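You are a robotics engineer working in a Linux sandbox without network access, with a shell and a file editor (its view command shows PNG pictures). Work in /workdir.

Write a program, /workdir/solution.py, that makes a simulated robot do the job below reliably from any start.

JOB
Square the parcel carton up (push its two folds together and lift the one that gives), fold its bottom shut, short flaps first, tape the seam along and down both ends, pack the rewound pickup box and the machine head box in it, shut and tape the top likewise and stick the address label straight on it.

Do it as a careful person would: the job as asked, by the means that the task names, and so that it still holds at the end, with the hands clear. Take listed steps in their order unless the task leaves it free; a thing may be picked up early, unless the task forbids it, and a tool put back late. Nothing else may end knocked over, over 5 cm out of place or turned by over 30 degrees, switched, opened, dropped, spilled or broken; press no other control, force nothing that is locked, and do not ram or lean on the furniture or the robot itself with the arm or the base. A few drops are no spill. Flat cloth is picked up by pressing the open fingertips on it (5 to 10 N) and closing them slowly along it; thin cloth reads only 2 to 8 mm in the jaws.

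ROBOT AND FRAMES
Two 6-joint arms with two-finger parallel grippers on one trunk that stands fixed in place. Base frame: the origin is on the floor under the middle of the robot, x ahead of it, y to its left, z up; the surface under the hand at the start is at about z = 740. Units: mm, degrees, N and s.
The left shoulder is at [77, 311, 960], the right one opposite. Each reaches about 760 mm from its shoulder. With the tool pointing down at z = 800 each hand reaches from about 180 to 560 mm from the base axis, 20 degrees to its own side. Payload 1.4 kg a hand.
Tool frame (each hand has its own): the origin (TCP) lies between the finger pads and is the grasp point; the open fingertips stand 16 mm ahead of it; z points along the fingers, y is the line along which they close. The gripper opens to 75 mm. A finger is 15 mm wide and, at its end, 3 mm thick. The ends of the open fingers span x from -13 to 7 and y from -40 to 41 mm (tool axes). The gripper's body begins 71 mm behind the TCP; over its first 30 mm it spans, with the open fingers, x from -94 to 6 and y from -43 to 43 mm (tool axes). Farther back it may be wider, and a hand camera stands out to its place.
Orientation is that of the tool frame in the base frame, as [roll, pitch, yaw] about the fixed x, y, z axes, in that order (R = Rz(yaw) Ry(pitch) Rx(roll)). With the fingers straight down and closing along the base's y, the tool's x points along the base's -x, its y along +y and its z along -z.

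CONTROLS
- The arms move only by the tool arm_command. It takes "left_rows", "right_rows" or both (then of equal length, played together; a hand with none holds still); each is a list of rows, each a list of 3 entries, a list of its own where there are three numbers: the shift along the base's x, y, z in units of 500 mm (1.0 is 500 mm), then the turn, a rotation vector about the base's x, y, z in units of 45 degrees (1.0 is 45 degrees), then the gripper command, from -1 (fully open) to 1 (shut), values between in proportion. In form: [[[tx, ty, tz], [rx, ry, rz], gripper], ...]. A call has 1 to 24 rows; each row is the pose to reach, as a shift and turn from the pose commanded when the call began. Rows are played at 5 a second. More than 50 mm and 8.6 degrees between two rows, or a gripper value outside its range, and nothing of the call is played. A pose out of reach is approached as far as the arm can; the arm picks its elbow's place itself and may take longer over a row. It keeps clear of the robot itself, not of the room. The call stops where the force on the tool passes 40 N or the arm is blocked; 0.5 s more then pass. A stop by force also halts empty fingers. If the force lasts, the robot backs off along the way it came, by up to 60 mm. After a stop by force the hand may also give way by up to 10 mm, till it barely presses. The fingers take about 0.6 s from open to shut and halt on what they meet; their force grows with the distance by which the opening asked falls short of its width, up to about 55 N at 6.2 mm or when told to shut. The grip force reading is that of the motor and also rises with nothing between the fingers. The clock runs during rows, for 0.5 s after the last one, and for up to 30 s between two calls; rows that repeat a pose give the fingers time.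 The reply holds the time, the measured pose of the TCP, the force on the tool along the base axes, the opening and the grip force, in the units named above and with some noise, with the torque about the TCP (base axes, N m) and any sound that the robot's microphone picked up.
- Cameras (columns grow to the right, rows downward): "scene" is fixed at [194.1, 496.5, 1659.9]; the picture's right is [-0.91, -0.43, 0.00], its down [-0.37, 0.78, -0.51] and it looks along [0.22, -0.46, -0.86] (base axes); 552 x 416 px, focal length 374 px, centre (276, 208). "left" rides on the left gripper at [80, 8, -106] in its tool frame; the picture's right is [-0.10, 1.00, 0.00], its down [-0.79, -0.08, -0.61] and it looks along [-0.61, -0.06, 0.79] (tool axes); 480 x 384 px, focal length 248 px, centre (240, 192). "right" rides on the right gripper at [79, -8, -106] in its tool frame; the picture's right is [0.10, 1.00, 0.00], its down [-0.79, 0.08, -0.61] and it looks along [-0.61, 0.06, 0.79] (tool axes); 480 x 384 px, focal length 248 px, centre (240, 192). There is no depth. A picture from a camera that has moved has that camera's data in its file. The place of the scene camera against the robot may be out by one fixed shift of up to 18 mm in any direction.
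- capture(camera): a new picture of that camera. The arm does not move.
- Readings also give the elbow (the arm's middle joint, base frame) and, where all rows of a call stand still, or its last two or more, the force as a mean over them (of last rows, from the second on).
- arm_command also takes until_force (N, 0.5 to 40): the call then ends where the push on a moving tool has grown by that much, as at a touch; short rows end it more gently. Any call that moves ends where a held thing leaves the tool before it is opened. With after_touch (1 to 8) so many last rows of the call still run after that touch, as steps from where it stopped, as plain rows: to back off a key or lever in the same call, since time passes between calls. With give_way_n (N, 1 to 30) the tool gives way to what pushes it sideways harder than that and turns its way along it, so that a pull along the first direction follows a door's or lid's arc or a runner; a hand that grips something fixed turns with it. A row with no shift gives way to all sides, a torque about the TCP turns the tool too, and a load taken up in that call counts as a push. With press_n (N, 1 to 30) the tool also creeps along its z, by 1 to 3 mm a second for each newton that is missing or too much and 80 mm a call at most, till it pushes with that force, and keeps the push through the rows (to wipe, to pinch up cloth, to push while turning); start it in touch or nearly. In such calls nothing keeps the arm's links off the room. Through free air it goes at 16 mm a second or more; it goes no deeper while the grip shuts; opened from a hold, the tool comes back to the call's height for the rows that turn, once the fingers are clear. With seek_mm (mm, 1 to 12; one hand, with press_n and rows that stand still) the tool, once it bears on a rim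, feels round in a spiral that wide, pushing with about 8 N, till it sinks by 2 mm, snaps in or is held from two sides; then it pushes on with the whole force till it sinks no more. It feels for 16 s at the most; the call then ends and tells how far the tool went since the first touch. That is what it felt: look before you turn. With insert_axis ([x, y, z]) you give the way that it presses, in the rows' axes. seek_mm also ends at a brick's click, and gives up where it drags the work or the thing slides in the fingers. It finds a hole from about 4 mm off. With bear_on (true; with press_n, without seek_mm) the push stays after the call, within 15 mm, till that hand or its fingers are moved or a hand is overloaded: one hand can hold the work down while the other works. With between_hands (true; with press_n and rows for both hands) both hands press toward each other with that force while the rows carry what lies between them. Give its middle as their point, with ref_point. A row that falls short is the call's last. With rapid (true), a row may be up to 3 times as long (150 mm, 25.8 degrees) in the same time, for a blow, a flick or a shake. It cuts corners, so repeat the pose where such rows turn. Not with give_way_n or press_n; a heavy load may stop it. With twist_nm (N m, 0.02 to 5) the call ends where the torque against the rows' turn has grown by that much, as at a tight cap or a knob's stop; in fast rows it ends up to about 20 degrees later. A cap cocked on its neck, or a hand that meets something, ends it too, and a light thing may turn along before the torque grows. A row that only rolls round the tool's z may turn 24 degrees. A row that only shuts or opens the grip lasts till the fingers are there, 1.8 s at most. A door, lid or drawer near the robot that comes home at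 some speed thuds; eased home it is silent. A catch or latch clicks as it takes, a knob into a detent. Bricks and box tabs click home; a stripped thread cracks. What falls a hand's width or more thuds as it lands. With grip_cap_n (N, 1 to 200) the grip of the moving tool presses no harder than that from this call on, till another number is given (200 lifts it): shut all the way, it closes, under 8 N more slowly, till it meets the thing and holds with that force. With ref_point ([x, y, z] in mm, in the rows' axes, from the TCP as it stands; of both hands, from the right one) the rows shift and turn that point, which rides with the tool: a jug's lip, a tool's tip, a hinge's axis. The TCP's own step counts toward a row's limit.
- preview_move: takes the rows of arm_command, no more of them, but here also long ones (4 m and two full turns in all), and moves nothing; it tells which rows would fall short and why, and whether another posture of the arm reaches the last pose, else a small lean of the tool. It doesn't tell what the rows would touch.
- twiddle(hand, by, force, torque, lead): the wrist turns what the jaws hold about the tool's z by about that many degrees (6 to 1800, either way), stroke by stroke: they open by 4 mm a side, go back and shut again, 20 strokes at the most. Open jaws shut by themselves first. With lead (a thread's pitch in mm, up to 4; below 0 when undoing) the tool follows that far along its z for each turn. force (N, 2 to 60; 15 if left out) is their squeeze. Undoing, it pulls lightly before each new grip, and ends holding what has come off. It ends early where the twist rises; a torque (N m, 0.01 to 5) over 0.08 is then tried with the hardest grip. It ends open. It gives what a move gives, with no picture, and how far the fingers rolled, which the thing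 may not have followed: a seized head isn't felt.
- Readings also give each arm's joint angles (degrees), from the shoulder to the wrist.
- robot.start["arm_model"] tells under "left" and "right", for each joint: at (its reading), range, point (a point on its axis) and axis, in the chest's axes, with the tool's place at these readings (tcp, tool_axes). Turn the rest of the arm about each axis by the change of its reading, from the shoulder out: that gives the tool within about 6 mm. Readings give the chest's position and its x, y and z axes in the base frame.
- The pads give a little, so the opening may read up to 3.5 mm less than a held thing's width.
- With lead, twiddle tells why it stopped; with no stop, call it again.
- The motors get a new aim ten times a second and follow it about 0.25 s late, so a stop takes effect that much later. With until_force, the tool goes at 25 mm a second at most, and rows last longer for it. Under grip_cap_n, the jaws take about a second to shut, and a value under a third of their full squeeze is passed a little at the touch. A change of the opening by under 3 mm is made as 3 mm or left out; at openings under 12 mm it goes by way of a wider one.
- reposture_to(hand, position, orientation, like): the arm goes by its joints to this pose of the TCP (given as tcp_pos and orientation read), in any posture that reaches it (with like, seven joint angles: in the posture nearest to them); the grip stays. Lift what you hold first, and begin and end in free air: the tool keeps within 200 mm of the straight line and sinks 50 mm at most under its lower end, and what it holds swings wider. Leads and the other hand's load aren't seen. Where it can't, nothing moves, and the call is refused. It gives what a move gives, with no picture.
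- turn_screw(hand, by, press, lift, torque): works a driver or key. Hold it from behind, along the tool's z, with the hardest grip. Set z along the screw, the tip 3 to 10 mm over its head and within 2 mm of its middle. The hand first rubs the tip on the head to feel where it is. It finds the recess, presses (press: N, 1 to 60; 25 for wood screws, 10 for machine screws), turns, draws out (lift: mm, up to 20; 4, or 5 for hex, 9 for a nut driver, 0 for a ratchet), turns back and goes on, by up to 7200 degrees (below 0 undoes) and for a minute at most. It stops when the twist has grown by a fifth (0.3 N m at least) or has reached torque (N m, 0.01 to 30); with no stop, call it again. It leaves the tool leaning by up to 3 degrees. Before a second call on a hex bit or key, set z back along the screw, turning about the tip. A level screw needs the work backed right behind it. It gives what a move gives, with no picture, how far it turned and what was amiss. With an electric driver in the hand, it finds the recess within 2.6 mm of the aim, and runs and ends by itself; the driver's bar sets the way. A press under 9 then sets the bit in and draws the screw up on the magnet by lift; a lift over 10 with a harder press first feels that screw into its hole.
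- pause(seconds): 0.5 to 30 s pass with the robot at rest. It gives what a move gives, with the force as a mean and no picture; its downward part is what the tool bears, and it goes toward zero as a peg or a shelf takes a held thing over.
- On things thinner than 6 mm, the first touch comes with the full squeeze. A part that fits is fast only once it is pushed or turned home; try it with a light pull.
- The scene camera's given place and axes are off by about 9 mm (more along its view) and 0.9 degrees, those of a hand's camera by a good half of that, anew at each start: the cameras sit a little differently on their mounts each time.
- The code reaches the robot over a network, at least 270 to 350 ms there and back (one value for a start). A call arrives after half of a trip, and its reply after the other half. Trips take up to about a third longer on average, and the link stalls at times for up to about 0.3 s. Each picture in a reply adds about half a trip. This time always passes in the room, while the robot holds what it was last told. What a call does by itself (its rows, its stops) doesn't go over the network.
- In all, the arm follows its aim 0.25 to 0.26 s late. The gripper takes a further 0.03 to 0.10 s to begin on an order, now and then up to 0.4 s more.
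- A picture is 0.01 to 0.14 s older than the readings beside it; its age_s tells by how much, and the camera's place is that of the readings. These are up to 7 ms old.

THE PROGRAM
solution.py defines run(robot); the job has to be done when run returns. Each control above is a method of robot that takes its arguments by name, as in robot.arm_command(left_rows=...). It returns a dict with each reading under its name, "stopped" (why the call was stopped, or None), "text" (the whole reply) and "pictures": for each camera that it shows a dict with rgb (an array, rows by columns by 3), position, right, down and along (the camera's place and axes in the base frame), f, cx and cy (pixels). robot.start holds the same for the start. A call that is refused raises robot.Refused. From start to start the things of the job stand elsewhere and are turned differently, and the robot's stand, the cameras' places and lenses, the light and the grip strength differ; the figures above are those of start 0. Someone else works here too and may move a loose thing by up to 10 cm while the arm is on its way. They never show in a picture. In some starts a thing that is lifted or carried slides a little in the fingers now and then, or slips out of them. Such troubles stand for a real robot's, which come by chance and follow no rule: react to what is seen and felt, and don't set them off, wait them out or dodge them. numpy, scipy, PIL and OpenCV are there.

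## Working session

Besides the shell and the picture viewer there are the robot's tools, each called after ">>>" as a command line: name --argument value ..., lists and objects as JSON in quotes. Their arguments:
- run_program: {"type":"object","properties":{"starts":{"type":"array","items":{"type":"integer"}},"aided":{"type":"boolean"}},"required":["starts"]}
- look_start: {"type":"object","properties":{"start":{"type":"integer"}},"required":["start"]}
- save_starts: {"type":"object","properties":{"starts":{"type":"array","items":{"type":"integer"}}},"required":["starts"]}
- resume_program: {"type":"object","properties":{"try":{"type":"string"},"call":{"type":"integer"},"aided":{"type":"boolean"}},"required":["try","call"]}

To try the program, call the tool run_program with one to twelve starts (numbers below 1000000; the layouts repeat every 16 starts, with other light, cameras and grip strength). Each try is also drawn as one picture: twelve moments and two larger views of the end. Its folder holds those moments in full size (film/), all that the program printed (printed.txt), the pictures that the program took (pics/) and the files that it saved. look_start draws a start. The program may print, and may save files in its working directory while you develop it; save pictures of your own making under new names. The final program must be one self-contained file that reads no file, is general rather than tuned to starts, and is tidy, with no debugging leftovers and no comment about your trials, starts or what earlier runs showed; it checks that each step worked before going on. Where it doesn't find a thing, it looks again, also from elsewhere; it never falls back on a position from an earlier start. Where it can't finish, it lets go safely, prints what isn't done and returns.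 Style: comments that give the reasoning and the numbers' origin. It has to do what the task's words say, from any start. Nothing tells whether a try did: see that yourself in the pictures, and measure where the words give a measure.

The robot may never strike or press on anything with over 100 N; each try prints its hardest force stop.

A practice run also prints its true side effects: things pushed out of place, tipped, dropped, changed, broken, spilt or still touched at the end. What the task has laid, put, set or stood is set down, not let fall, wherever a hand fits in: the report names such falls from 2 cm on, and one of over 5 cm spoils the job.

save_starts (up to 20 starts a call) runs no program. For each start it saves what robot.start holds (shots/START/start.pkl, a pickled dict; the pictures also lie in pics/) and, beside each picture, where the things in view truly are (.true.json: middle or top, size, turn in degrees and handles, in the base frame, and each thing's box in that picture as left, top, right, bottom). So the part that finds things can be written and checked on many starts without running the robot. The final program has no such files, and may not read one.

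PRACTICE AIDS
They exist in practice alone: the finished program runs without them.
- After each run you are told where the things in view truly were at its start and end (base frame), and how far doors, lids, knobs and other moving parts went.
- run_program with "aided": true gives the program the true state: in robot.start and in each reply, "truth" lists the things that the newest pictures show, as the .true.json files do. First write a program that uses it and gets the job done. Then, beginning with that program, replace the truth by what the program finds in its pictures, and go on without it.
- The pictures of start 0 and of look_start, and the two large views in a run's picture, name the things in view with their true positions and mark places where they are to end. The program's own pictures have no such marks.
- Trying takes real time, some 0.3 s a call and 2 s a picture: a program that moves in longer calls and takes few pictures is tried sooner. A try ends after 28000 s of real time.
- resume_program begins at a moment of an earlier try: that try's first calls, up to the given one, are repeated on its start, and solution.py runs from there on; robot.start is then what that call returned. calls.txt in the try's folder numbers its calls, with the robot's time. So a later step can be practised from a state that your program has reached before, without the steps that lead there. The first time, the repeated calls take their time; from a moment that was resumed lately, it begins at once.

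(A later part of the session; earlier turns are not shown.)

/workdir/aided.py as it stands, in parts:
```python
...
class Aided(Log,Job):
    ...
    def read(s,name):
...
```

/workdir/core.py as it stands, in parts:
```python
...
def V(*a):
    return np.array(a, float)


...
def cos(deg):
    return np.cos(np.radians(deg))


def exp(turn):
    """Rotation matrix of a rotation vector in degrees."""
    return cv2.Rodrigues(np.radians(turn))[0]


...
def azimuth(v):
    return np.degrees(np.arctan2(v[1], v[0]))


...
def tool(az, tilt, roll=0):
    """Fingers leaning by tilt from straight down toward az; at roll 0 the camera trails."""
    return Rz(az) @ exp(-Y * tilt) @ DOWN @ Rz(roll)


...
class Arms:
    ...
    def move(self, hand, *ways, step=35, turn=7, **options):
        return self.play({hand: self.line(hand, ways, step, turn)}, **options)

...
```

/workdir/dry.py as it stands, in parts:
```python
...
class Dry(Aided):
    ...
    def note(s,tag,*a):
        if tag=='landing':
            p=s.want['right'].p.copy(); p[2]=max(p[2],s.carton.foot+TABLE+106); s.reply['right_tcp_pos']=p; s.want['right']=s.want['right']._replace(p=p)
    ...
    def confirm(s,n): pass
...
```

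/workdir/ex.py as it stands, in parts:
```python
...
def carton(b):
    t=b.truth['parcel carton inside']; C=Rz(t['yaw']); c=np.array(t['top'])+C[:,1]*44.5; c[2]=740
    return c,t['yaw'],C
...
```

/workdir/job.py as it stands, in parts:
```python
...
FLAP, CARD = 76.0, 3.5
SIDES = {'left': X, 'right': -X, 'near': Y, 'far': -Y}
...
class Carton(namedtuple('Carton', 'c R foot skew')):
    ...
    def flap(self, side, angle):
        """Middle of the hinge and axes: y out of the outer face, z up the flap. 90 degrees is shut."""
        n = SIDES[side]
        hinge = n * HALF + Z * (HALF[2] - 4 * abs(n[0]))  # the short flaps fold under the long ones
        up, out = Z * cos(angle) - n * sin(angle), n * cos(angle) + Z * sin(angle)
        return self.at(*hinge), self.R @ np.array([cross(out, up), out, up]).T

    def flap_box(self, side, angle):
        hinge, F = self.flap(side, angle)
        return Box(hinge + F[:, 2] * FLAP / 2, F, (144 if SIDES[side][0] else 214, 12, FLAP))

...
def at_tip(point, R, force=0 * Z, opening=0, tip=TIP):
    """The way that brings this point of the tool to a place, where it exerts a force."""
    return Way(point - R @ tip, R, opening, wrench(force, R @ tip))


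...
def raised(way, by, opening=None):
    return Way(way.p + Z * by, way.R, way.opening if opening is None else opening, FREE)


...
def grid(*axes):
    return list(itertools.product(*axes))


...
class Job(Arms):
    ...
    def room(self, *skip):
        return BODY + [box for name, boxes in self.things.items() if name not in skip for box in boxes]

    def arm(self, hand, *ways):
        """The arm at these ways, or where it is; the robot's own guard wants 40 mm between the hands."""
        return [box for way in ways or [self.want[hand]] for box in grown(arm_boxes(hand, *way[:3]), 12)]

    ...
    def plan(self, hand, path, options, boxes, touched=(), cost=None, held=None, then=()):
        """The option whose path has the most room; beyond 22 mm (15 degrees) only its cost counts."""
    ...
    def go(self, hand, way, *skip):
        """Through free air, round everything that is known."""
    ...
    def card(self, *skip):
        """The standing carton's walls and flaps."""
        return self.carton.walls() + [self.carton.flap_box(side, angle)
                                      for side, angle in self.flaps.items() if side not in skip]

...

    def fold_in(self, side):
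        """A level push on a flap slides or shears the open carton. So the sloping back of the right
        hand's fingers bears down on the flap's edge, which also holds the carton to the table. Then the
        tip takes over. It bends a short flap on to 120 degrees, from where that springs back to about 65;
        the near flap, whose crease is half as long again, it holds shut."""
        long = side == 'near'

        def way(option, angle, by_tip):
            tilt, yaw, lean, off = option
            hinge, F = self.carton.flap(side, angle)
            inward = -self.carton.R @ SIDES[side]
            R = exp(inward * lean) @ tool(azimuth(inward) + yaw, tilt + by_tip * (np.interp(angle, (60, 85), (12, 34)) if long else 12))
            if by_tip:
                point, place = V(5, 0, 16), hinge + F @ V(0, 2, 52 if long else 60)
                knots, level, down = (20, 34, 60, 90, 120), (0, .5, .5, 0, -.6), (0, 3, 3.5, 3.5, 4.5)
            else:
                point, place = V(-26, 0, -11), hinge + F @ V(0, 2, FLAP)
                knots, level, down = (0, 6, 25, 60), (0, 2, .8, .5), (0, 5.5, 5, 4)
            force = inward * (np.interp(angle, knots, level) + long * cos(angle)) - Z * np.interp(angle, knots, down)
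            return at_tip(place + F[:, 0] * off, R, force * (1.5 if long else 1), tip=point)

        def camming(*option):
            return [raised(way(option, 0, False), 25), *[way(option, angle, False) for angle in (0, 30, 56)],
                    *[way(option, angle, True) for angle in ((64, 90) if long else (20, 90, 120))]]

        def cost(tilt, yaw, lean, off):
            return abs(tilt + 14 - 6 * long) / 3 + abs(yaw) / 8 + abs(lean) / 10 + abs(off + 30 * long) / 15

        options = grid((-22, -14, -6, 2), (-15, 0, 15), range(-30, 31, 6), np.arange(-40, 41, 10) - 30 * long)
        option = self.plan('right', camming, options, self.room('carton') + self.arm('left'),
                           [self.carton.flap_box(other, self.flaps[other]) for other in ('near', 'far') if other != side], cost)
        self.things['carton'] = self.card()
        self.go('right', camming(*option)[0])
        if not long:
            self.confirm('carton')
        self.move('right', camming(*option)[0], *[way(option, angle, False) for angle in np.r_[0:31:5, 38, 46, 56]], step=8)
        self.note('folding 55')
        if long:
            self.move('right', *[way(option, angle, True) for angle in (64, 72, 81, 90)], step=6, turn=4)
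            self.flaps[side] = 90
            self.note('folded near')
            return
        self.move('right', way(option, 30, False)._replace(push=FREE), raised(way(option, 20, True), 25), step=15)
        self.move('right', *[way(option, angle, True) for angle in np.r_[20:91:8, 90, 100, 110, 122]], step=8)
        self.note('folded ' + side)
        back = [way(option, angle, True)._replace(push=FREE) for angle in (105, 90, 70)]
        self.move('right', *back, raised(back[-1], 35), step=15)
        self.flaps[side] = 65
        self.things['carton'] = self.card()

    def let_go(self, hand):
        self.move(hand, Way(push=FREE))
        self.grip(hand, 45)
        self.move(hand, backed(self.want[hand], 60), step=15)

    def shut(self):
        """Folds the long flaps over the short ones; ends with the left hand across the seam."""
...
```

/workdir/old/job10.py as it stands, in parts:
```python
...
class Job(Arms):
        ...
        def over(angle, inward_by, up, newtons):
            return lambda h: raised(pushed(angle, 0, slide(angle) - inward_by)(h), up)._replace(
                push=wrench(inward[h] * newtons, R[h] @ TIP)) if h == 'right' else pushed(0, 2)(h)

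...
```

```bash
cd /workdir && sed -n 800,1150p job.py
```

```text
        del self.things['gun']
        self.shift('right', Z * 35, step=10)
        self.note('gun taken')

    def put_gun(self, gun):
        way = self.gun_way(gun)
        self.go('right', raised(way, 35))
        self.move('right', raised(way, 8), raised(way, -2), step=7)
        self.load['right'], self.carries['right'] = (0.0, 0 * Z), None
        self.move('right', way, way)
        self.grip('right', 60)
        self.move('right', backed(way, 65, 60), step=20)
        self.gun = gun
        self.things['gun'] = gun_boxes(gun)
        self.note('gun put')

    def turn_gun(self):
        """The wrist can hold the gun to the seam only with the camera toward its nose, and can't
        take it like that as it lies. So the gun is first turned to lie across the arm."""
        home = self.gun_home = self.gun
        self.carrying = next((grip for grip in CARRYING if ik('right', *within(home, grip))[1] > 16), CARRYING[-1])
        handle = within(home, self.carrying).p
        nearer, aside = self.best_pull('gun')
        spare = [Box(self.spot, Rz(self.seam), (227, 157, 400)),
                 Box(self.flat.p + self.flat.R @ V(243 + aside, -nearer, 0), self.flat.R, (80, 160, 400))]

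        def laid(dx, dy, yaw):
            return Pose(handle + V(dx, dy, 0) - Rz(yaw) @ self.carrying.p, Rz(yaw))

        def turning(*option):
            return [Way(*within(laid(*option), grip), 60) for grip in (self.carrying, TAPING)]

        def cost(dx, dy, yaw):
            gun = laid(dx, dy, yaw)
            balls = gun.p + GUN_BALLS[:, :3] @ gun.R.T
            return (np.hypot(dx, dy) / 40 + max(35 - clearance(balls, GUN_BALLS[:, 3], self.room('gun'), 0), 0)
                    + max(90 - clearance(balls, GUN_BALLS[:, 3], spare, 0), 0) / 3
                    + max(self.edge + 15 - balls[0, 0], 0))

        options = grid(range(-80, 61, 20), range(-220, 61, 20), range(0, 91, 10))
        self.gun_rest = laid(*self.plan('right', turning, options, self.room('gun'), cost=cost))
        self.take_gun(self.carrying)
        self.put_gun(self.gun_rest)

    def tape(self):
        """Up the right end, along the seam and down the left end, while the left hand holds the carton."""
        self.take_gun(TAPING)
        self.roller_offset()
        carton, t = self.carton, self.carton.R[:, 0]
        side, end = cross(Z, t), HALF[0] + CARD / 2 + ROLLER
        aim = V(0, 0, 0)

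        def at(along, up, tilt, force=0 * Z):
            gun = taping(carton, along, up, tilt)
            return self.gun_way(Pose(gun.p + aim, gun.R), force)

        def place():
            return (self.held_gun().p - aim - carton.top(0, 0)) @ carton.R

        def roll(*ways, step=8):
            self.against('right', ways, step)
            self.note('roll', place(), self.roller_offset(), self.exerted('right', -self.hold.p @ self.hold.R) @ carton.R)

        self.go('right', at(-end - 30, -55, 80))
        aim -= side * self.roller_offset()[1]
        roll(at(-end - 15, -55, 80))
        roll(at(-end, -55, 80), at(-end, -55, 80, t * 5))
        wall = t * (place()[0] + end)
        aim += wall
        roll(at(-end, -35, 80, t * 5 + Z), at(-end, -14, 80, t * 5 + Z))
        roll(at(-end, -6, 79, t * 4 + Z), at(-end, 4, 78, t * 2.5 + Z))
        roll(at(-end + 5, ROLLER + 2, 76, t * 1.5), at(-end + 14, ROLLER, 74, t - Z * 2))
        roll(at(-end + 14, ROLLER, 74, -Z * 5))
        aim += Z * (place()[2] - ROLLER) - wall * .7
        roll(at(-75, ROLLER, 72, t - Z * 5), at(-40, ROLLER, 70, t - Z * 5))

        # The tape now holds the flaps, and the left hand makes way: it holds the carton down beside the seam.
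        ahead = [at(along, up, tilt, force) for along, up, tilt, force in
                 [(-40, ROLLER, 70, -Z * 5), (20, ROLLER, 60, -Z * 5), (70, ROLLER, 52, -Z * 5),
                  (end + 6, ROLLER, 42, t - Z * 2), (end, -55, 37, -t * 5), (end + 30, -58, 70, 0 * Z)]]
        guns = [box for way in ahead for box in gun_boxes(within(Pose(*way[:2]), inverse(self.hold)))]

        def pressing(along, off, az, tilt, roll):
            return [at_tip(carton.top(along, -off, up), tool(az, tilt, roll), -Z * 18 * (not up)) for up in (30, 0)]

        options = grid((-10, 20, 50, 80), (55, 62), range(-150, -29, 15), (30, 40, 50, 60), range(-120, 121, 30))
        option = self.plan('left', pressing, options, self.room('carton') + guns + self.arm('right', *ahead),
                           [carton.block(CARD)], lambda along, off, az, tilt, roll: abs(along - 50) / 15, then=ahead)
        above, press = pressing(*option)
        self.move('left', Way(push=FREE))
        self.move('left', raised(self.want['left'], 30), step=15)
        self.go('left', above)
        self.move('left', press._replace(push=FREE), press, step=10)
        self.note('held down')

        for along, tilt in (0, 64), (40, 57), (75, 50), (100, 44):
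            roll(at(along, ROLLER, tilt, t - Z * 5))
        roll(at(end - 12, ROLLER, 42, t - Z * 3), at(end + 4, ROLLER - 2, 40, t - Z), at(end + 6, -6, 38))
        roll(at(end, -6, 37, -t * 2), at(end, -6, 37, -t * 5))
        aim += t * (place()[0] - end)
        roll(at(end, -30, 37, -t * 5 - Z), at(end, -50, 37, -t * 5 - Z))
        self.heard('snap')
        for tilt in 46, 53, 60, 68:
            roll(at(end, -50, tilt, -t * 5))
            if self.heard('snap'):
                break
        roll(at(end, -50, tilt), at(end + 40, -50, tilt))
        self.move('left', Way(push=FREE))
        self.move('left', above, step=15)
        self.park('left', carton.c)
        self.move('right', at(end + 40, 60, tilt), at(0, 80, 75), step=25)
        self.note('taped')

    # ------------------------------------------------------------ packing

    def take_box(self, hand, name, grip):
        self.go(hand, self.taking(hand, self.goods[name], grip)[0])
        self.confirm(name)
        self.move(hand, *self.taking(hand, self.goods[name], grip)[:2], step=12)
        self.grip(hand, GOODS[name][1] - 8)
        self.hold = hold = box_grip(*grip[:4])  # a box that is taken aslant comes straight in the jaws
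        corners = np.array(grid((-.5, .5), (-.5, .5), (-1, 0))) * GOODS[name]
        self.carries[hand] = (corners - hold.p) @ hold.R, np.zeros(8)
        self.load[hand] = BOX_WEIGHT, (corners.mean(0) - hold.p) @ hold.R
        del self.things[name]
        self.move(hand, Way(self.taking(hand, self.goods[name], grip)[2].p), step=15)
        self.note('box taken')

    def put_box(self, hand, name, course, opening):
        ways = [Way(*within(box, self.hold), self.want[hand].opening, FREE) for box in course]
        way, box = ways[-1], course[-1]
        self.go(hand, ways[0])
        self.move(hand, *ways[:-1], raised(way, 20), step=18)
        self.move(hand, raised(way, -4), step=6)
        self.load[hand], self.carries[hand] = (0.0, 0 * Z), None
        self.move(hand, raised(way, -4), raised(way, -4))
        self.note('box down')
        self.grip(hand, opening)
        self.move(hand, raised(way, 30, opening), step=10)
        self.move(hand, *[w._replace(opening=opening) for w in ways[-2::-1]], step=20)
        self.goods[name] = box
        self.things[name] = [box_of(name, box)]
        self.note('box put')

    def taking(self, hand, box, grip):
        """Over the box, at it, and lifted. Upward the reach gets shorter, so the hand draws in a little."""
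        way = Way(*within(box, box_grip(*grip)), 75)
        inward = unit((BASE[hand] - way.p) * V(1, 1, 0))
        return [backed(way, 36), way, way._replace(p=way.p + Z * 28 + inward * 4)]

    def rate_taking(self, name, hand, grip, places=None):
        paths = [self.taking(hand, box, grip) for box in places or [self.goods[name]]]
        return np.minimum(self.rate(hand, paths, self.room(name, 'board'), self.things['board']), 20)

    def pack(self, name, off):
        """The two boxes go in side by side. The hand, 194 mm long with its camera, must keep between
        the short flaps; it may lean toward the middle, off the long wall."""
        carton, size = self.carton, GOODS[name]
        self.things['carton'] = self.card()
        boxes, turns = self.room('carton', *GOODS), grid((0, 180), range(-20, 9, 4))

        def course(lean, roll, along, turn, end, tip):
            grip = box_grip(lean, roll, along, turn)
            P, radii = hand_points('right', 60)
            x = (grip.p + P @ grip.R.T)[:, 0]
            middle = (max(size[0] / 2, (x + radii).max()) + min(-size[0] / 2, (x - radii).min())) / 2
            return [Pose(carton.at(-middle * cos(end), off * k, size[2] + CARD + 5 - HALF[2] + up),
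                         carton.R @ exp(X * tip * k) @ Rz(end))
                    for up, k in [(184, .3), (125, .45), (62, 1), (0, 1)]]

        def packing(*option):
            return [Way(*within(box, box_grip(*option[:4])), 60) for box in course(*option)]

        def ease(hand, grip):
            return max((self.rate_taking(name, hand, (*grip, aslant))[0] - abs(aslant) / 3, aslant)
                       for aslant in (0, -10, 10))

        room = {(hand, grip): self.rate(hand, [packing(*grip, *turn) for turn in turns], boxes, self.card()).max()
                for hand, grip in grid(HANDS, PACKING_GRIPS)}
        packers = [packer for packer in room if room[packer] > min(max(room.values()), 6) - 3]
        if max(ease(*packer)[0] for packer in packers) < 9:
            self.bring_near(name, packers)
        hand, grip = max(packers, key=lambda packer: min(ease(*packer)[0], 15) + room[packer] - packer[1][0] / 10)
        option = self.plan(hand, packing, [(*grip, *turn) for turn in turns], boxes, self.card())
        score, aslant = ease(hand, grip)
        self.planned(hand, ease, (aslant,), score)
        self.park(OTHER[hand], carton.c, self.goods[name].p,
                  ways=packing(*option)[:1] + self.taking(hand, self.goods[name], grip))
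        self.take_box(hand, name, (*grip, aslant))
        self.put_box(hand, name, course(*option), size[1] + 10)

    def bring_near(self, name, packers):
        """Sets a box down, on the table or the board, where one of these hands and grips can take it."""
        size, board = GOODS[name], self.things['board'][0]
        places = np.random.default_rng(0).uniform((self.edge + 25, -220, 0), (680, 400, 360), (5000, 3))
        axes = Rotation.from_euler('z', places[:, 2:], degrees=True).as_matrix()

        def corners(scale):
            outline = np.array(grid((-.5, 0, .5), (-.5, .5), (0,))) * size * (*scale, 0)
            return (places * V(1, 1, 0) + Z * (TABLE + 6))[:, None] + outline @ np.swapaxes(axes, 1, 2)

        on_board = box_distance(corners((.6, .9)), board).max(1) < 0
        outside = corners((1.15, 1.8)) + Z * 14 * on_board[:, None, None]
        free = (clearance(outside, 0, self.room(name), 0) > 5) & (corners((.6, 1))[..., 0].min(1) > self.edge)
        places = [Pose(V(x, y, TABLE + size[2] + board.size[2] * up), R)
                  for (x, y, _), R, up in zip(places[free], axes[free], on_board[free])]
        then = np.max([self.rate_taking(name, *packer, places) for packer in packers], 0)
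        good = np.flatnonzero(then > then.max() - 8)
        places, then = [places[i] for i in good], then[good]

        def first(hand, grip):
            lean, _, along, _, aslant = grip
            return self.rate_taking(name, hand, grip)[0], abs(lean) / 12 + abs(along) / 10 + abs(aslant) / 3

        def best_place(hand, grip):
            score, cost = first(hand, grip)
            there = np.minimum(then, self.rate_taking(name, hand, grip[:4], places))
            merit = (min(score, there.max()) + there - cost
                     - [np.linalg.norm(box.p - self.goods[name].p) / 150 for box in places])
            return merit.max(), min(score, there[merit.argmax()]), merit.argmax(), hand, grip

        options = grid(HANDS, grid((-15, 0, 15, 28, 40, 50), (0,), (0, -25), (0, 180), (0, -12, 12)))
        options.sort(key=lambda option: -np.subtract(*first(*option)))
        _, score, place, hand, grip = max(best_place(*option) for option in options[:8])
        place = places[place]
        self.planned(hand, best_place, (*place.p, azimuth(place.R[:, 0]), *grip), score)
        self.park(OTHER[hand], self.goods[name].p, place.p, ways=self.taking(hand, place, grip))
        self.take_box(hand, name, grip)
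        self.put_box(hand, name, [Pose(place.p + Z * 28, place.R), place], 75)

    # ------------------------------------------------------------ the label

    def stick_label(self):
        """Peels the label off by the end that overhangs the feeder's lip, and lays it on a long flap."""
        def grip(skew, tilt, roll, back=0):
            """In the label's frame, x toward the feeder. The lip lies 20 mm from the free end."""
            tip = V(-43 - 6.5 * abs(sin(skew)), -np.clip(skew / 60, -1, 1) * 20, 0) - heading(skew) * back
            return Pose(*at_tip(tip, tool(skew, tilt, roll))[:2])

        def target(along, flap, turn):
            return Pose(self.carton.top(along, flap * 28), self.carton.R @ Rz(turn))

        def labelling(*option):
            take = Way(*within(self.label, grip(*option[:3])), 30)
            lay = Way(*within(target(*option[3:]), grip(*option[:3])), 30)
            return [Way(*within(self.label, grip(*option[:3], 45)), 30), take, raised(take, 70),
                    raised(lay, 70), raised(lay, 18)]

        def best_hand():
            scores = {hand: self.rate(hand, [labelling(*o) for o in options], self.room('carton'),
                                      self.things['carton']).max() for hand in HANDS}
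            return max((min(scores[hand], 10), hand == 'left', hand) for hand in HANDS)

        # Coming from the side, the finger's straight edge has to face the feeder.
        options = [o for o in grid(range(-105, 106, 15), (45, 58, 70), (90, -90), (-40, 0, 40), (1, -1), (0, 180))
                   if o[0] * o[2] <= 0]
        for _ in range(3):
            if best_hand()[0] > 6:
                break
            self.swing(azimuth(self.carton.R[:, 0]) - 25)
            self.find_carton()
        carton, hand = self.carton, best_hand()[2]
        boxes, near = self.room('carton'), self.things['carton']
        option = self.plan(hand, labelling, options, boxes, near,
                           lambda skew, tilt, roll, along, *_: abs(skew) / 30 + (70 - tilt) / 6 + abs(along) / 15)
        self.park(OTHER[hand], carton.c, self.label.p, ways=labelling(*option)[2:4])
        self.go(hand, labelling(*option)[0])
        self.confirm('label')
        self.move(hand, *labelling(*option)[:2], step=10)
        self.note('at label')
        self.grip(hand, 0)
        away = -self.label.R[:, 0]
        self.shift(hand, away * 30 + Z * 45, step=6)
        self.shift(hand, away * 30 + Z * 50, step=15)
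        self.note('peeled')
        hold = grip(*option[:3])
        corners = np.array(grid((-57, 57), (-38, 38), (0,))) - np.outer([0, 0, 1, 1], Z * 65)
        self.carries[hand] = (corners - hold.p) @ hold.R, np.zeros(4)
        goal = target(*option[3:])
        lay, back = Way(*within(goal, hold), 0, FREE), -goal.R[:, 0]
        self.go(hand, raised(lay, 85)._replace(p=lay.p + Z * 85 - back * 15))
        self.note('over')
        self.move(hand, Way(lay.p + Z * 55 - back * 15), Way(lay.p + Z * 25 - back * 4), Way(lay.p + Z * 8), step=6)
        self.note('laid')
        self.carries[hand] = None
        self.grip(hand, 14)
        self.shift(hand, -lay.R[:, 2] * V(1, 1, 0) * 30, step=6)
        self.shift(hand, Z * 60, step=20)
        self.note('released')

        def dabbing(az, tilt, roll):
            return [at_tip(goal.p + goal.R @ V(x, y, up), tool(az, tilt, roll), -Z * 6 * (not up))
                    for x, y in [(40, 0), (0, 0), (-42, 0), (-42, 24), (-42, -24)] for up in (12, 0, 12)]

        option = self.plan(hand, dabbing, grid(range(-180, 180, 30), (15, 30, 45), (-90, 0, 90)),
                           boxes + self.arm(OTHER[hand]), near,
                           lambda az, tilt, roll: tilt / 10)
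        self.go(hand, raised(dabbing(*option)[0], 20))
        self.move(hand, *dabbing(*option), step=12)
        self.shift(hand, Z * 50)
        self.note('labelled')

    # ------------------------------------------------------------ the whole job

    def choose_spot(self):
        """Both arms work best on a carton near the robot, its seam about toward the left shoulder.
        It must stand on the table, clear of the board, with room for the gun at its left end."""
        def seam(x, y):
            return azimuth(BASE['left'] - V(x, y, 0)) - 4

        def cost(x, y):
            outline = V(x, y, TABLE + 10) + np.array(grid((-114, 0, 114), (-79, 0, 79), (0,))) @ Rz(seam(x, y)).T
            nose = V(x, y, TABLE + 40) + heading(seam(x, y)) * 150
            tight = (max(32 - clearance(outline, 0, self.things['board'], 0), 0)
                     + max(55 - clearance(np.vstack([nose, outline]), 0, self.things['feeder'], 0), 0))
            return np.hypot(x - 157, y) + 10 * tight

        x, y = min(grid(max(self.edge + 92, 360) + V(0, 15, 30), range(-300, -119, 10)), key=lambda o: cost(*o))
        self.spot, self.seam = V(x, y, TABLE), seam(x, y)

    def steps(self):
        def return_gun():
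            self.take_gun(self.carrying)
            self.put_gun(self.gun_home)

        def put_gun():
            self.put_gun(self.gun_rest)

        def flare():
            for side in sorted(self.pinched):
                self.flare(side)
                self.pinched.remove(side)
            self.find_carton()

        def short(n):
            return [(f'flare{n}', flare), (f'left{n}', lambda: self.fold_in('left')), (f'findl{n}', self.find_carton),
                    (f'right{n}', lambda: self.fold_in('right')), (f'findr{n}', self.find_carton),
                    (f'placer{n}', self.bring_to_spot)]

        pickup, heads = GOODS
        return [('survey', self.survey), ('spot', self.choose_spot), ('turn gun', self.turn_gun),
                ('square', self.square_up), ('stand1', self.stand_up),
                ('find2', self.find_carton), ('place1', self.bring_to_spot), *short(1), ('shut1', self.shut), ('tape1', self.tape), ('gun1', put_gun),
                ('find3', self.find_carton), ('swing', lambda: self.swing(98)), ('find3b', self.find_carton),
                ('roll', self.roll_over), ('find4', self.find_carton),
                ('stand2', self.stand_up), ('find5', self.find_carton), ('place2', self.bring_to_spot),
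                ('pack1', lambda: self.pack(heads, -30)), ('pack2', lambda: self.pack(pickup, 23)),
                ('find6', self.find_carton), *short(2), ('shut2', self.shut), ('tape2', self.tape), ('gun2', put_gun),
                ('gun3', return_gun), ('find7', self.find_carton), ('label', self.stick_label)]
```

```bash
cd /workdir && grep -n "def fold_short" -A48 old/job11a.py; cat show.sh st.sh; sed -n '/== left1/,$p' runs/080_start15/log.txt | cut -c1-230 | head -30
```

```text
615:    def fold_short(self, side):
616-        """A level push on a short flap slides or shears the open carton. So the sloping back of the
617-        right hand's fingers bears down on the flap's edge, which also holds the carton to the table.
618-        Then the upright tip bends the flap on to 120 degrees, from where it springs back to about 65."""
619-        def way(option, angle, by_tip):
620-            tilt, yaw, lean, off = option
621-            axes = self.carton.R
622-            inward = -axes @ SIDES[side]
623-            R = exp(-axes[:, 0] * lean) @ tool(azimuth(inward) + yaw, tilt + 12 * by_tip)
624-            hinge, F = self.carton.flap(side, angle)
625-            if by_tip:
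626-                point, place = V(5, 0, 16), hinge + F @ V(0, 2, 62)
627-                knots, level, down = (28, 36, 60, 90, 120), (0, .5, .5, 0, -.6), (0, 3, 3.5, 3.5, 4.5)
628-            else:
629-                point, place = V(-26, 0, -11), hinge + F @ V(0, 2, FLAP)
630-                knots, level, down = (0, 6, 25, 60), (0, 2, .8, .5), (0, 5.5, 5, 4)
631-            force = inward * np.interp(angle, knots, level) - Z * np.interp(angle, knots, down)
632-            return at_tip(place + axes[:, 1] * off, R, force, tip=point)
633-
634-        def camming(*option):
635-            return [raised(way(option, 0, False), 25), *[way(option, angle, False) for angle in (0, 30, 55)],
636-                    *[way(option, angle, True) for angle in (28, 90, 120)]]
637-
638-        def cost(tilt, yaw, lean, off):
639-            return abs(tilt + 14) / 3 + abs(yaw) / 8 + abs(lean) / 10 + abs(off) / 15
640-
641-        options = grid((-22, -14, -6), (-15, 0, 15), range(-30, 31, 6), range(-40, 41, 10))
642-        option = self.plan('right', camming, options, self.room('carton'),
643-                           [self.carton.flap_box(side, self.flaps[side]) for side in ('near', 'far')], cost)
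644-        self.things['carton'] = self.card()
645-        self.go('right', camming(*option)[0])
646-        self.confirm('carton')
647-        self.move('right', camming(*option)[0], *[way(option, angle, False) for angle in np.r_[0:31:5, 38, 46, 55]], step=8)
648-        self.note('folding 55')
649-        self.move('right', way(option, 30, False)._replace(push=FREE), raised(way(option, 28, True), 25), step=15)
650-        self.note('folding up')
651-        self.move('right', *[way(option, angle, True) for angle in np.r_[28:91:8, 90]], step=8)
652-        self.note('folding 90')
653-        self.move('right', *[way(option, angle, True) for angle in (100, 110, 122)], step=8)
654-        self.note('folded ' + side)
655-        back = [way(option, angle, True)._replace(push=FREE) for angle in (105, 90, 70)]
656-        self.move('right', *back, raised(back[-1], 35), step=15)
657-        self.flaps[side] = 65
658-        self.things['carton'] = self.card()
659-
660-    def let_go(self, hand):
661-        self.move(hand, Way(push=FREE))
662-        self.grip(hand, 45)
663-        self.move(hand, backed(self.want[hand], 60), step=15)
#!/bin/bash
# show.sh run [from-step] : log without plans of parking
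for d in /workdir/runs/$1*; do echo "#### $d"; if [ -n "$2" ]; then sed -n "/== $2/,\$p" $d/log.txt; else cat $d/log.txt; fi | grep -v -e 'parking' -e 'viewing' -e "heard: rip$" | cut -c1-${W:-190}; done
#!/bin/bash
# st.sh run : one line per start
for d in $(ls -d /workdir/runs/$1* | sort -V); do echo "${d##*_} $(grep '^==' $d/log.txt | tail -1 | cut -c4-) | $(grep -E 'angle' $d/log.txt | sed 's/.*angle//' | tr -d '\n') | $(grep -c '!' $d/log.txt)! $(tail -2 $d/log.txt | tr '\n' ' ' | cut -c1-120)"; done
== left1 call 124 t231 real 394
   plan right camming (-14, 0, 6, 0) 21
#131 t245 folding 55 l:e[0 -0 0]F[0 0 -0]o75 r:e[-5 1 4]F[1 0 -5]o0 | lB=55 lW=86 in[358 -110 911] y-56 t90
#135 t255 folded left r:e[-3 14 27]F[2 2 -16]o0 | bT=8 fT=-4 lB=58 lW=86 in[358 -110 911] y-56 t89
== findl1 call 136 t258 real 452
   plan left parking (-10, 260, 50, 10) 22
   plan right parking (0, 260, 50, 10) 22
   found [407 -192 866] az 121 off [41 -72 0] shear 86.2 lB=30 lW=86 in[404 -188 911] y-59 t90
== right1 call 141 t265 real 465
   plan right camming (-14, -15, -12, -10) 24
#148 t278 folding 55 l:e[0 -0 0]F[0 0 -0]o75 r:e[1 1 3]F[0 -0 -5]o0 | lB=30 lW=86 rB=54 in[401 -184 911] y-58 t90
#152 t288 folded right r:e[9 -3 28]F[4 -1 -15]o0 | bT=9 fT=-6 lB=29 lW=85 rB=54 in[390 -131 916] y-58 t90
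== findr1 call 153 t292 real 515
   plan left parking (-10, 260, 50, 10) 22
   plan right parking (20, 260, 50, 10) 22
   found [374 -117 866] az 122 off [-32 75 0] shear 83.8 lB=29 lW=84 rB=28 in[370 -110 911] y-58 t90
== placer1 call 159 t301 real 531
== shut1 call 159 t301 real 531
   plan left corner (-55, 1) 18
#168 t312 corner l:e[-0 0 1]F[0 -0 -3]o2 r:e[0 1 -1]F[0 -0 0]o75 | bB=-6 lB=29 lW=82 rB=28 in[376 -109 916] y-57 t94
   plan right flattening (-12, 5, 8) 8
#172 t322 flattened r:e[-3 -3 -5]F[-0 2 -2]o0 | bB=-7 bT=4 lB=29 lW=92 rB=29 in[389 -131 914] y-57 t93
Traceback (most recent call last):
  File "/workdir/aided.py", line 140, in main
    try: step(); break
         ~~~~^^
  File "/workdir/job.py", line 755, in shut
    self.note('flattened')
    ~~~~~~~~~^^^^^^^^^^^^^
  File "/workdir/aided.py", line 35, in note
```

```bash
cd /workdir && cp job.py old/job12a.py && python3 - <<'E'
s=open('job.py').read()
a=s.index("    def fold_in(self, side):"); b=s.index("    def let_go(self, hand):")
new='''    def fold_in(self, side):
        """A level push on a flap slides or shears the open carton. So the sloping back of the right
        hand's fingers bears down on the flap's edge, which also holds the carton to the table; at 50
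        degrees the tip takes over. It bends a short flap on to 120 degrees, from where that springs
        back to about 65. The near flap, whose crease is half as long again, it holds shut."""
        long = side == 'near'

        def way(option, angle, share=1):
            tilt, yaw, lean, off = option
            hinge, F = self.carton.flap(side, angle)
            inward = -self.carton.R @ SIDES[side]
            R = exp(inward * lean) @ tool(azimuth(inward) + yaw, tilt + np.interp(angle, (52, 88), (0, 34 if long else 8)))
            if angle > 50:
                point, place = V(-6, 0, 16), hinge + F @ V(0, 2, np.interp(angle, (56, 90, 120), (45, 51, 58)))
            else:
                point, place = V(-26, 0, -11), hinge + F @ V(0, 2, FLAP)
            knots, level, down = (0, 6, 25, 60, 90, 120), (0, 2, .8, .6, .3, -.8), (0, 5.5, 5, 4.3, 4.3, 5)
            force = inward * (np.interp(angle, knots, level) + long * cos(angle)) - Z * np.interp(angle, knots, down)
            return at_tip(place + F[:, 0] * off, R, force * share * (1.5 if long else 1), tip=point)

        def camming(*option):
            return [raised(way(option, 0), 25), *[way(option, angle) for angle in range(0, 91 if long else 121, 30)]]

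        def cost(tilt, yaw, lean, off):
            return abs(tilt + 14 - 6 * long) / 3 + abs(yaw) / 8 + abs(lean) / 10 + abs(off + 30 * long) / 15

        options = grid((-22, -14, -6, 2), (-15, 0, 15), range(-30, 31, 6), np.arange(-40, 41, 10) - 30 * long)
        option = self.plan('right', camming, options, self.room('carton') + self.arm('left'),
                           [self.carton.flap_box(other, self.flaps[other]) for other in ('near', 'far') if other != side], cost)
        self.things['carton'] = self.card()
        self.go('right', camming(*option)[0])
        if not long:
            self.confirm('carton')
        self.move('right', camming(*option)[0], *[way(option, angle) for angle in np.r_[0:31:5, 38, 46, 56]], step=8)
        self.note('folding 55')
        self.move('right', *[way(option, angle) for angle in (64, 72, 81, 90)], step=6, turn=4)
        self.note('folding 90')
        self.flaps[side] = 90
        if long:
            return
        self.move('right', *[way(option, angle) for angle in (100, 110, 122)], step=6)
        self.note('folded ' + side)
        self.move('right', way(option, 105, .3), way(option, 90, 0), raised(way(option, 90), 70), step=15)
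        self.flaps[side] = 65
        self.things['carton'] = self.card()

'''
open('job.py','w').write(s[:a]+new+s[b:])
E
cat solution.py; for k in 14 4 2; do sed -n '/== square/,$p' runs/080_start$k/log.txt | grep -v -e parking -e viewing | cut -c1-170 | head -48; done
```

```text
import sys,os; sys.path.insert(0,'/workdir')
from aided import *
def run(robot): main(robot,quick=int(os.getcwd().split('start')[-1])!=3)
== square call 22 t40 real 64
   plan right pulling (40, 0) 28
   flat [392 -254 740] off [10 0 0] -102 angle 2
   plan left pushing (24, 0, -90, -30) 20
   plan right pushing (32, 0, 90, -30) 21
#42 t99 closing 746 745 l:e[-2 5 8]F[0 -3 -7]o0 r:e[1 -2 7]F[0 1 -7]o18 |  in[348 -245 818] y-102 t0
#52 t114 closing 350 0.4 l:e[1 1 1]F[0 -1 -5]o0 r:e[-2 -2 -1]F[1 0 0]o18 |  in[367 -202 818] y-104 t0
#53 t116 closing 4 341 2.3 l:e[-0 -1 2]F[-1 -4 -5]o0 r:e[0 4 1]F[1 3 0]o18 |  in[366 -197 818] y-103 t0
#54 t117 closing 8 268 14.0 l:e[-13 -31 6]F[-0 -1 -1]o0 r:e[-2 34 14]F[0 1 -1]o18 |  in[357 -234 818] y-98 t0
#54 t117 closing trouble a fingertip has missed its fold |  in[357 -234 818] y-98 t0
   flat [401 -240 740] off [10 14 0] -98 angle 2
   plan left pushing (28, 0, -90, 0) 17
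   plan right pushing (24, 0, 90, -15) 22
#74 t162 closing 746 743 l:e[-4 7 8]F[0 -3 -7]o0 r:e[0 -4 5]F[0 1 -6]o18 |  in[357 -234 818] y-98 t0
#84 t178 closing 356 0.5 l:e[-0 1 1]F[-0 -0 -4]o0 r:e[-1 -4 -2]F[0 1 0]o18 |  in[365 -191 818] y-99 t0
#85 t179 closing 4 327 7.6 l:e[-7 -6 2]F[-0 -3 -3]o0 r:e[-1 17 6]F[-0 1 -1]o18 |  in[365 -190 819] y-99 t0
#85 t179 closing trouble a fingertip has missed its fold |  in[365 -190 819] y-99 t0
   flat [409 -198 740] off [8 42 0] -99 angle 2
   plan right pulling (24, 0) 36
   flat [404 -233 740] off [1 4 0] -98 angle 2
   plan left pushing (24, 0, -90, 0) 11
   plan right pushing (28, 0, 90, -30) 22
#115 t252 closing 746 744 l:e[-3 5 8]F[0 -3 -7]o0 r:e[2 -2 6]F[0 1 -6]o18 |  in[360 -227 818] y-98 t0
#125 t268 closing 352 0.1 l:e[-0 1 1]F[0 -1 -4]o0 r:e[-2 -3 -2]F[1 0 0]o18 |  in[375 -183 819] y-100 t0
#126 t269 closing 4 344 2.4 l:e[-1 -0 1]F[-0 -4 -4]o0 r:e[-2 4 0]F[1 3 0]o18 |  in[377 -177 819] y-100 t0
#127 t270 closing 8 340 1.7 l:e[-1 0 2]F[-1 -8 -5]o0 r:e[-2 -0 1]F[1 8 -1]o19 |  in[377 -177 819] y-100 t0
#128 t272 closing 13 336 2.6 l:e[-1 -1 2]F[-2 -13 -5]o0 r:e[-1 -1 2]F[2 13 -1]o19 |  in[377 -177 819] y-100 t0
#129 t274 closing 17 332 2.9 l:e[-0 -2 3]F[-2 -17 -5]o0 r:e[-1 1 2]F[2 17 -1]o20 |  in[377 -177 819] y-100 t0
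#129 t274 closing trouble a fingertip has missed its fold |  in[377 -177 819] y-100 t0
  #135 !  heard: thud
   flat [417 -171 740] off [12 62 0] -102 angle 2
   plan right pulling (32, 0) 32
   flat [408 -239 740] off [6 1 0] -99 angle 2
   plan left pushing (24, 0, -90, -15) 15
   plan right pushing (24, 0, 90, -15) 22
#159 t350 closing 746 743 l:e[-4 5 8]F[0 -2 -7]o0 r:e[2 -3 5]F[0 1 -6]o18 |  in[364 -232 818] y-99 t0
#169 t365 closing 351 1.3 l:e[1 1 1]F[0 -1 -5]o0 r:e[-1 -2 -2]F[1 0 0]o18 |  in[373 -187 818] y-100 t0
#170 t366 closing 4 327 6.7 l:e[-1 -1 2]F[-1 -4 -4]o0 r:e[-0 18 5]F[0 1 -0]o18 |  in[375 -183 818] y-100 t0
#170 t366 closing trouble a fingertip has missed its fold |  in[375 -183 818] y-100 t0
   flat [419 -191 740] off [11 48 0] -100 angle 2
   plan right pulling (24, 0) 30
   flat [405 -257 740] off [-2 3 0] -99 angle 2
   plan left pushing (28, 0, -90, -30) 23
   plan right pushing (24, 0, 90, -30) 21
#200 t440 closing 747 743 l:e[-4 6 9]F[1 -3 -7]o0 r:e[0 -2 5]F[0 1 -6]o18 |  in[361 -250 818] y-99 t0
#210 t456 closing 352 0.2 l:e[0 1 1]F[0 -1 -5]o0 r:e[-2 -4 -3]F[1 0 1]o18 |  in[377 -207 818] y-101 t0
#211 t457 closing 4 343 2.4 l:e[-0 0 2]F[-0 -4 -5]o0 r:e[-1 5 -1]F[1 3 1]o18 |  in[376 -201 818] y-100 t0
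#212 t459 closing 8 339 1.1 l:e[-0 1 3]F[-1 -8 -5]o0 r:e[-2 0 -0]F[1 8 -0]o19 |  in[376 -201 818] y-99 t0
== square call 22 t37 real 60
   plan right pulling (32, 0) 32
   flat [380 -110 740] off [-9 0 0] -81 angle 2
   plan left pushing (24, -18, -90, -30) 18
   plan right pushing (16, 12, 90, 15) 5
#42 t93 closing 753 745 l:e[-7 7 15]F[7 -13 -27]o0 r:e[2 -2 7]F[-1 1 -7]o18 |  in[336 -117 818] y-81 t0
#52 t108 closing 359 -0.2 l:e[-0 -0 3]F[2 -3 -9]o0 r:e[-1 -5 -2]F[0 1 1]o18 |  in[320 -77 818] y-78 t0
#53 t109 closing 4 350 2.3 l:e[0 1 4]F[3 -7 -10]o0 r:e[-1 5 0]F[-0 3 0]o18 |  in[319 -71 818] y-78 t0
#54 t110 closing 8 347 0.6 l:e[1 1 5]F[3 -11 -10]o0 r:e[0 0 0]F[-1 8 -0]o19 |  in[319 -71 818] y-78 t0
#55 t112 closing 13 344 1.1 l:e[2 0 6]F[4 -16 -10]o0 r:e[5 0 1]F[-3 13 -1]o20 |  in[321 -72 819] y-77 t0
#56 t114 closing 17 342 1.2 l:e[3 -0 6]F[4 -19 -10]o0 r:e[5 2 1]F[-4 16 -1]o20 |  in[321 -72 818] y-77 t0
#57 t115 closing 20 341 1.2 l:e[3 0 6]F[4 -18 -10]o0 r:e[7 2 1]F[-4 19 -1]o20 |  in[321 -72 818] y-76 t0
#58 t117 closing lift 2 l:e[3 0 6]F[4 -18 -10]o0 r:e[7 2 3]F[-4 19 -1]o20 | lW=11 in[322 -72 818] y-76 t0
#59 t118 closing lift 6 l:e[3 0 6]F[4 -18 -10]o0 r:e[7 4 11]F[-5 19 -4]o20 | lW=22 in[322 -72 819] y-76 t0
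#60 t120 closing lift 17 l:e[3 0 6]F[4 -18 -9]o0 r:e[4 13 24]F[-5 19 -8]o24 | lW=37 in[322 -73 819] y-76 t0
#62 t125 opened l:e[-3 8 7]F[8 -19 -22]o0 r:e[-3 5 3]F[-0 2 -1]o31 | lW=91 in[319 -73 820] y-78 t1
#64 t128 upright l:e[-3 10 7]F[8 -21 -23]o0 r:e[7 2 -10]F[-1 2 -6]o31 | lW=114 in[319 -73 820] y-78 t1
  #66 !  left hand out of reach, approached as far as the arm can: row 1 (row 1: the arm would meet the robot's body; short by 5.0 mm and 0.0 degrees)
#69 t135 overbent l:e[-0 2 -0]F[-0 -1 0]o0 r:e[18 -52 10]F[-4 11 -17]o32 | lW=135 in[326 -111 827] y-78 t4
   flat [380 -96 740] off [2 4 0] -72 angle 80
   plan left pushing (24, 0, -90, -30) 19
   plan right pushing (32, -6, 90, 0) 22
#92 t187 closing 753 741 l:e[-1 8 15]F[3 -20 -24]o0 r:e[-1 0 3]F[-0 0 -1]o32 | lW=80 in[338 -110 818] y-72 t0
#102 t202 closing 351 0.2 l:e[1 1 2]F[1 -3 -7]o0 r:e[-0 -3 -1]F[0 0 0]o32 | lW=99 in[338 -110 818] y-72 t0
#103 t204 closing 3 337 3.9 l:e[1 2 3]F[2 -7 -8]o0 r:e[-6 9 3]F[-0 0 0]o32 | lW=100 in[338 -110 818] y-72 t0
#105 t205 opened l:e[1 2 3]F[2 -8 -8]o0 r:e[-5 8 1]F[-0 0 1]o32 | lW=102 in[338 -110 818] y-72 t0
#107 t208 upright l:e[-0 3 3]F[2 -9 -9]o0 r:e[-2 -10 -20]F[-1 2 -3]o32 | lW=120 in[338 -110 818] y-72 t1
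#111 t216 overbent l:e[6 2 0]F[-1 -2 -0]o0 r:e[0 -39 1]F[-1 13 -18]o32 | lW=135 in[321 -72 819] y-82 t2
   flat [369 -64 740] off [-8 23 0] -86 angle 91
== stand1 call 117 t230 real 378
   plan right stand (0, 30, -1, 44, 8) 12
#126 t248 pinched l:e[4 1 -2]F[-1 -0 2]o75 r:e[-1 -1 -1]F[1 1 -1]o0 | lW=90 in[325 -67 818] y-86 t0
#128 t254 hanging r:e[3 4 8]F[0 1 -3]o0 | lW=90 in[325 -67 818] y-86 t0
#130 t258 landing r:e[-2 0 1]F[0 -0 -1]o0 | lW=90 in[325 -67 818] y-86 t0
#131 t260 landing r:e[-3 0 1]F[0 -0 -0]o0 | lW=90 in[325 -67 818] y-86 t0
#132 t261 landing r:e[-3 -1 0]F[0 0 -1]o0 | lW=90 in[325 -67 818] y-86 t0
#133 t262 landing r:e[-2 -1 0]F[0 0 -1]o0 | lW=90 in[325 -67 818] y-86 t0
#134 t264 landing r:e[-4 -1 -0]F[0 0 -0]o0 | lW=90 in[325 -67 818] y-86 t0
#135 t265 landing r:e[-4 -1 0]F[0 0 -1]o0 | lW=90 in[325 -67 818] y-86 t0
#136 t267 landing r:e[-2 -1 2]F[1 1 -1]o0 | lW=90 in[325 -67 818] y-86 t0
#137 t268 landing r:e[0 7 15]F[2 1 -5]o0 | lW=95 in[325 -67 818] y-86 t5
#140 t272 dragged r:e[-0 -0 3]F[0 0 -1]o0 | lW=91 in[325 -67 818] y-86 t0
== find2 call 142 t276 real 468
   found [325 -69 866] az 94 off [-35 51 0] shear 88.7 lW=89 in[325 -67 818] y-86 t0
== place1 call 152 t293 real 500
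   plan right dragging ('near', 0, 1) 4
#161 t307 dragged l:e[5 2 -1]F[-1 -0 1]o75 r:e[-0 -2 1]F[0 0 -0]o0 | lW=89 in[325 -67 818] y-86 t0
   found [325 -69 866] az 94 off [-35 51 0] shear 88.7 lW=89 in[325 -67 818] y-86 t0
== square call 22 t35 real 56
   plan right pulling (8, 0) 46
   flat [409 -201 740] off [10 -3 0] -131 angle 2
   plan right pulling (8, 0) 56
   flat [388 -179 740] off [10 -4 0] -137 angle 2
   plan right pulling (8, 0) 29
   flat [325 -219 740] off [-12 8 0] -141 angle 2
   plan left pushing (24, -18, -90, -30) 3
   plan right pushing (12, -18, 90, -15) -2
#52 t120 closing trouble the right hand finds no free way l:e[2 0 4]F[-0 -1 -1]o0 r:e[1 -1 -1]F[-0 0 1]o75 |  in[297 -184 818] y-141 t0
   flat [325 -219 740] off [0 0 0] -141 angle 2
   plan left pushing (24, -18, -90, -30) 3
   plan right pushing (12, -18, 90, -15) -2
#66 t158 closing trouble the right hand finds no free way l:e[0 2 1]F[-0 -0 -1]o0 r:e[0 0 1]F[-0 -0 -1]o75 |  in[297 -184 818] y-141 t0
   flat [325 -219 740] off [0 0 0] -141 angle 2
   plan left pushing (24, -18, -90, -30) 3
   plan right pushing (12, -18, 90, -15) -2
#80 t196 closing trouble the right hand finds no free way l:e[2 1 2]F[-0 -1 -1]o0 r:e[-1 0 0]F[0 -0 -0]o75 |  in[297 -184 818] y-141 t0
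   flat [325 -219 740] off [0 0 0] -141 angle 2
   plan left pushing (24, -18, -90, -30) 3
   plan right pushing (12, -18, 90, -15) -2
#94 t235 closing trouble the right hand finds no free way l:e[0 -0 1]F[0 -0 -0]o0 r:e[-0 0 -0]F[-0 -0 0]o75 |  in[297 -184 818] y-141 t0
   flat [325 -219 740] off [0 0 0] -141 angle 2
   plan left pushing (24, -18, -90, -30) 3
   plan right pushing (12, -18, 90, -15) -2
#108 t273 closing trouble the right hand finds no free way l:e[2 1 3]F[-0 -1 -1]o0 r:e[-0 0 0]F[0 -0 -0]o75 |  in[297 -184 818] y-141 t0
   flat [325 -219 740] off [0 0 0] -141 angle 2
Traceback (most recent call last):
  File "/workdir/aided.py", line 140, in main
    try: step(); break
         ~~~~^^
  File "/workdir/job.py", line 344, in square_up
    raise Trouble('the carton is not squared up')
job.Trouble: the carton is not squared up
```

>>> resume_program --try "runs/080_start15" --call 124 --aided true

```text
start 15: the program ran to its end; ended at 311 s after 47 calls; force stops 0; side effects: parcel back bottom is still touched; parcel right bottom is still touched; picture: runs/081_start15/film.png
truly, at the start (base frame, mm): parcel carton middle [468.0, -90.0, 742.0], turned -68.0 degrees; rewound pickup box middle [516.0, 191.0, 772.0], turned 80.0 degrees; parcel carton inside top [427.0, -107.0, 818.0], turned -68.0 degrees; machine head box middle [604.0, 175.0, 769.0], turned 80.0 degrees; address label middle [588.0, 335.0, 827.0], turned -10.0 degrees; parcel carton left bottom flap middle [376.0, -89.0, 748.0], turned to 0.0 degrees (shut 90.0, open 0.0); parcel carton front bottom flap middle [386.0, -123.0, 742.0], turned to 0.0 degrees (shut 90.0, open 0.0); parcel carton left wall middle [455.0, -57.0, 748.0], turned to 2.0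 degrees (shut 90.0, open 0.0); parcel carton back bottom flap middle [442.0, -262.0, 751.0], turned to 0.0 degrees (shut 90.0, open 0.0); parcel carton left top flap middle [533.0, -25.0, 748.0], turned to 0.0 degrees (shut 90.0, open 0.0); parcel carton front top flap middle [550.0, -57.0, 742.0], turned to 0.0 degrees (shut 90.0, open 0.0); parcel carton back wall middle [524.0, -229.0, 751.0], turned to 178.0 degrees (shut 90.0, open 0.0); label feeder middle [593.0, 361.0, 789.0], turned -10.0 degrees; parcel carton back top flap middle [606.0, -195.0, 751.0], turned to 0.0 degrees (shut 90.0, open 0.0)
truly, at the end (base frame, mm): parcel carton middle [321.0, -184.0, 874.0], turned -56.0 degrees; rewound pickup box middle [516.0, 191.0, 772.0], turned 80.0 degrees; machine head box middle [604.0, 175.0, 769.0], turned 80.0 degrees; address label middle [588.0, 335.0, 827.0], turned -10.0 degrees; parcel carton left bottom flap middle [334.0, -58.0, 949.0], turned to 31.0 degrees (shut 90.0, open 0.0); parcel carton left wall middle [318.0, -44.0, 870.0], turned to 94.3 degrees (shut 90.0, open 0.0); parcel carton back bottom flap middle [448.0, -84.0, 954.0], turned to -6.5 degrees (shut 90.0, open 0.0); parcel carton front bottom flap middle [324.0, -183.0, 962.0], turned to -1.4 degrees (shut 90.0, open 0.0); parcel carton back wall middle [441.0, -89.0, 866.0], turned to 85.7 degrees (shut 90.0, open 0.0); parcel carton left top flap middle [315.0, -46.0, 785.0], turned to -0.0 degrees (shut 90.0, open 0.0); parcel carton right bottom flap middle [435.0, -212.0, 949.0], turned to 31.7 degrees (shut 90.0, open 0.0); parcel carton front top flap middle [317.0, -187.0, 785.0], turned to -0.6 degrees (shut 90.0, open 0.0); parcel carton back top flap middle [436.0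, -93.0, 778.0], turned to 3.6 degrees (shut 90.0, open 0.0); parcel carton right wall middle [444.0, -229.0, 870.0], turned to 94.3 degrees (shut 90.0, open 0.0); parcel carton right top flap middle [440.0, -232.0, 785.0], turned to 0.1 degrees (shut 90.0, open 0.0); olive work board middle [576.0, 270.0, 746.0], turned -10.0 degrees
truly, parts that move: parcel carton left bottom flap turns from 90 (shut) to 0 (open) degrees: 0 at the start, 0 to 60.9 on the way, 31 at the end; parcel carton front bottom flap turns from 90 (shut) to 0 (open) degrees: 0 at the start, -4.2 to 0.2 on the way, -1.4 at the end; parcel carton left wall turns from 90 (shut) to 0 (open) degrees: 2 at the start, 2 to 135 on the way, 94.3 at the end; parcel carton back bottom flap turns from 90 (shut) to 0 (open) degrees: 0 at the start, -34.8 to 16.7 on the way, -6.5 at the end; parcel carton left top flap turns from 90 (shut) to 0 (open) degrees: 0 at the start, 0 to 0.2 on the way, -0 at the end; parcel carton front top flap turns from 90 (shut) to 0 (open) degrees: 0 at the start, -5.9 to 12.9 on the way, -0.6 at the end; parcel carton back wall turns from 90 (shut) to 0 (open) degrees: 178 at the start, 45 to 178 on the way, 85.7 at the end; parcel carton back top flap turns from 90 (shut) to 0 (open) degrees: 0 at the start, -2.8 to 7.7 on the way, 3.6 at the end
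failed in shut1
```

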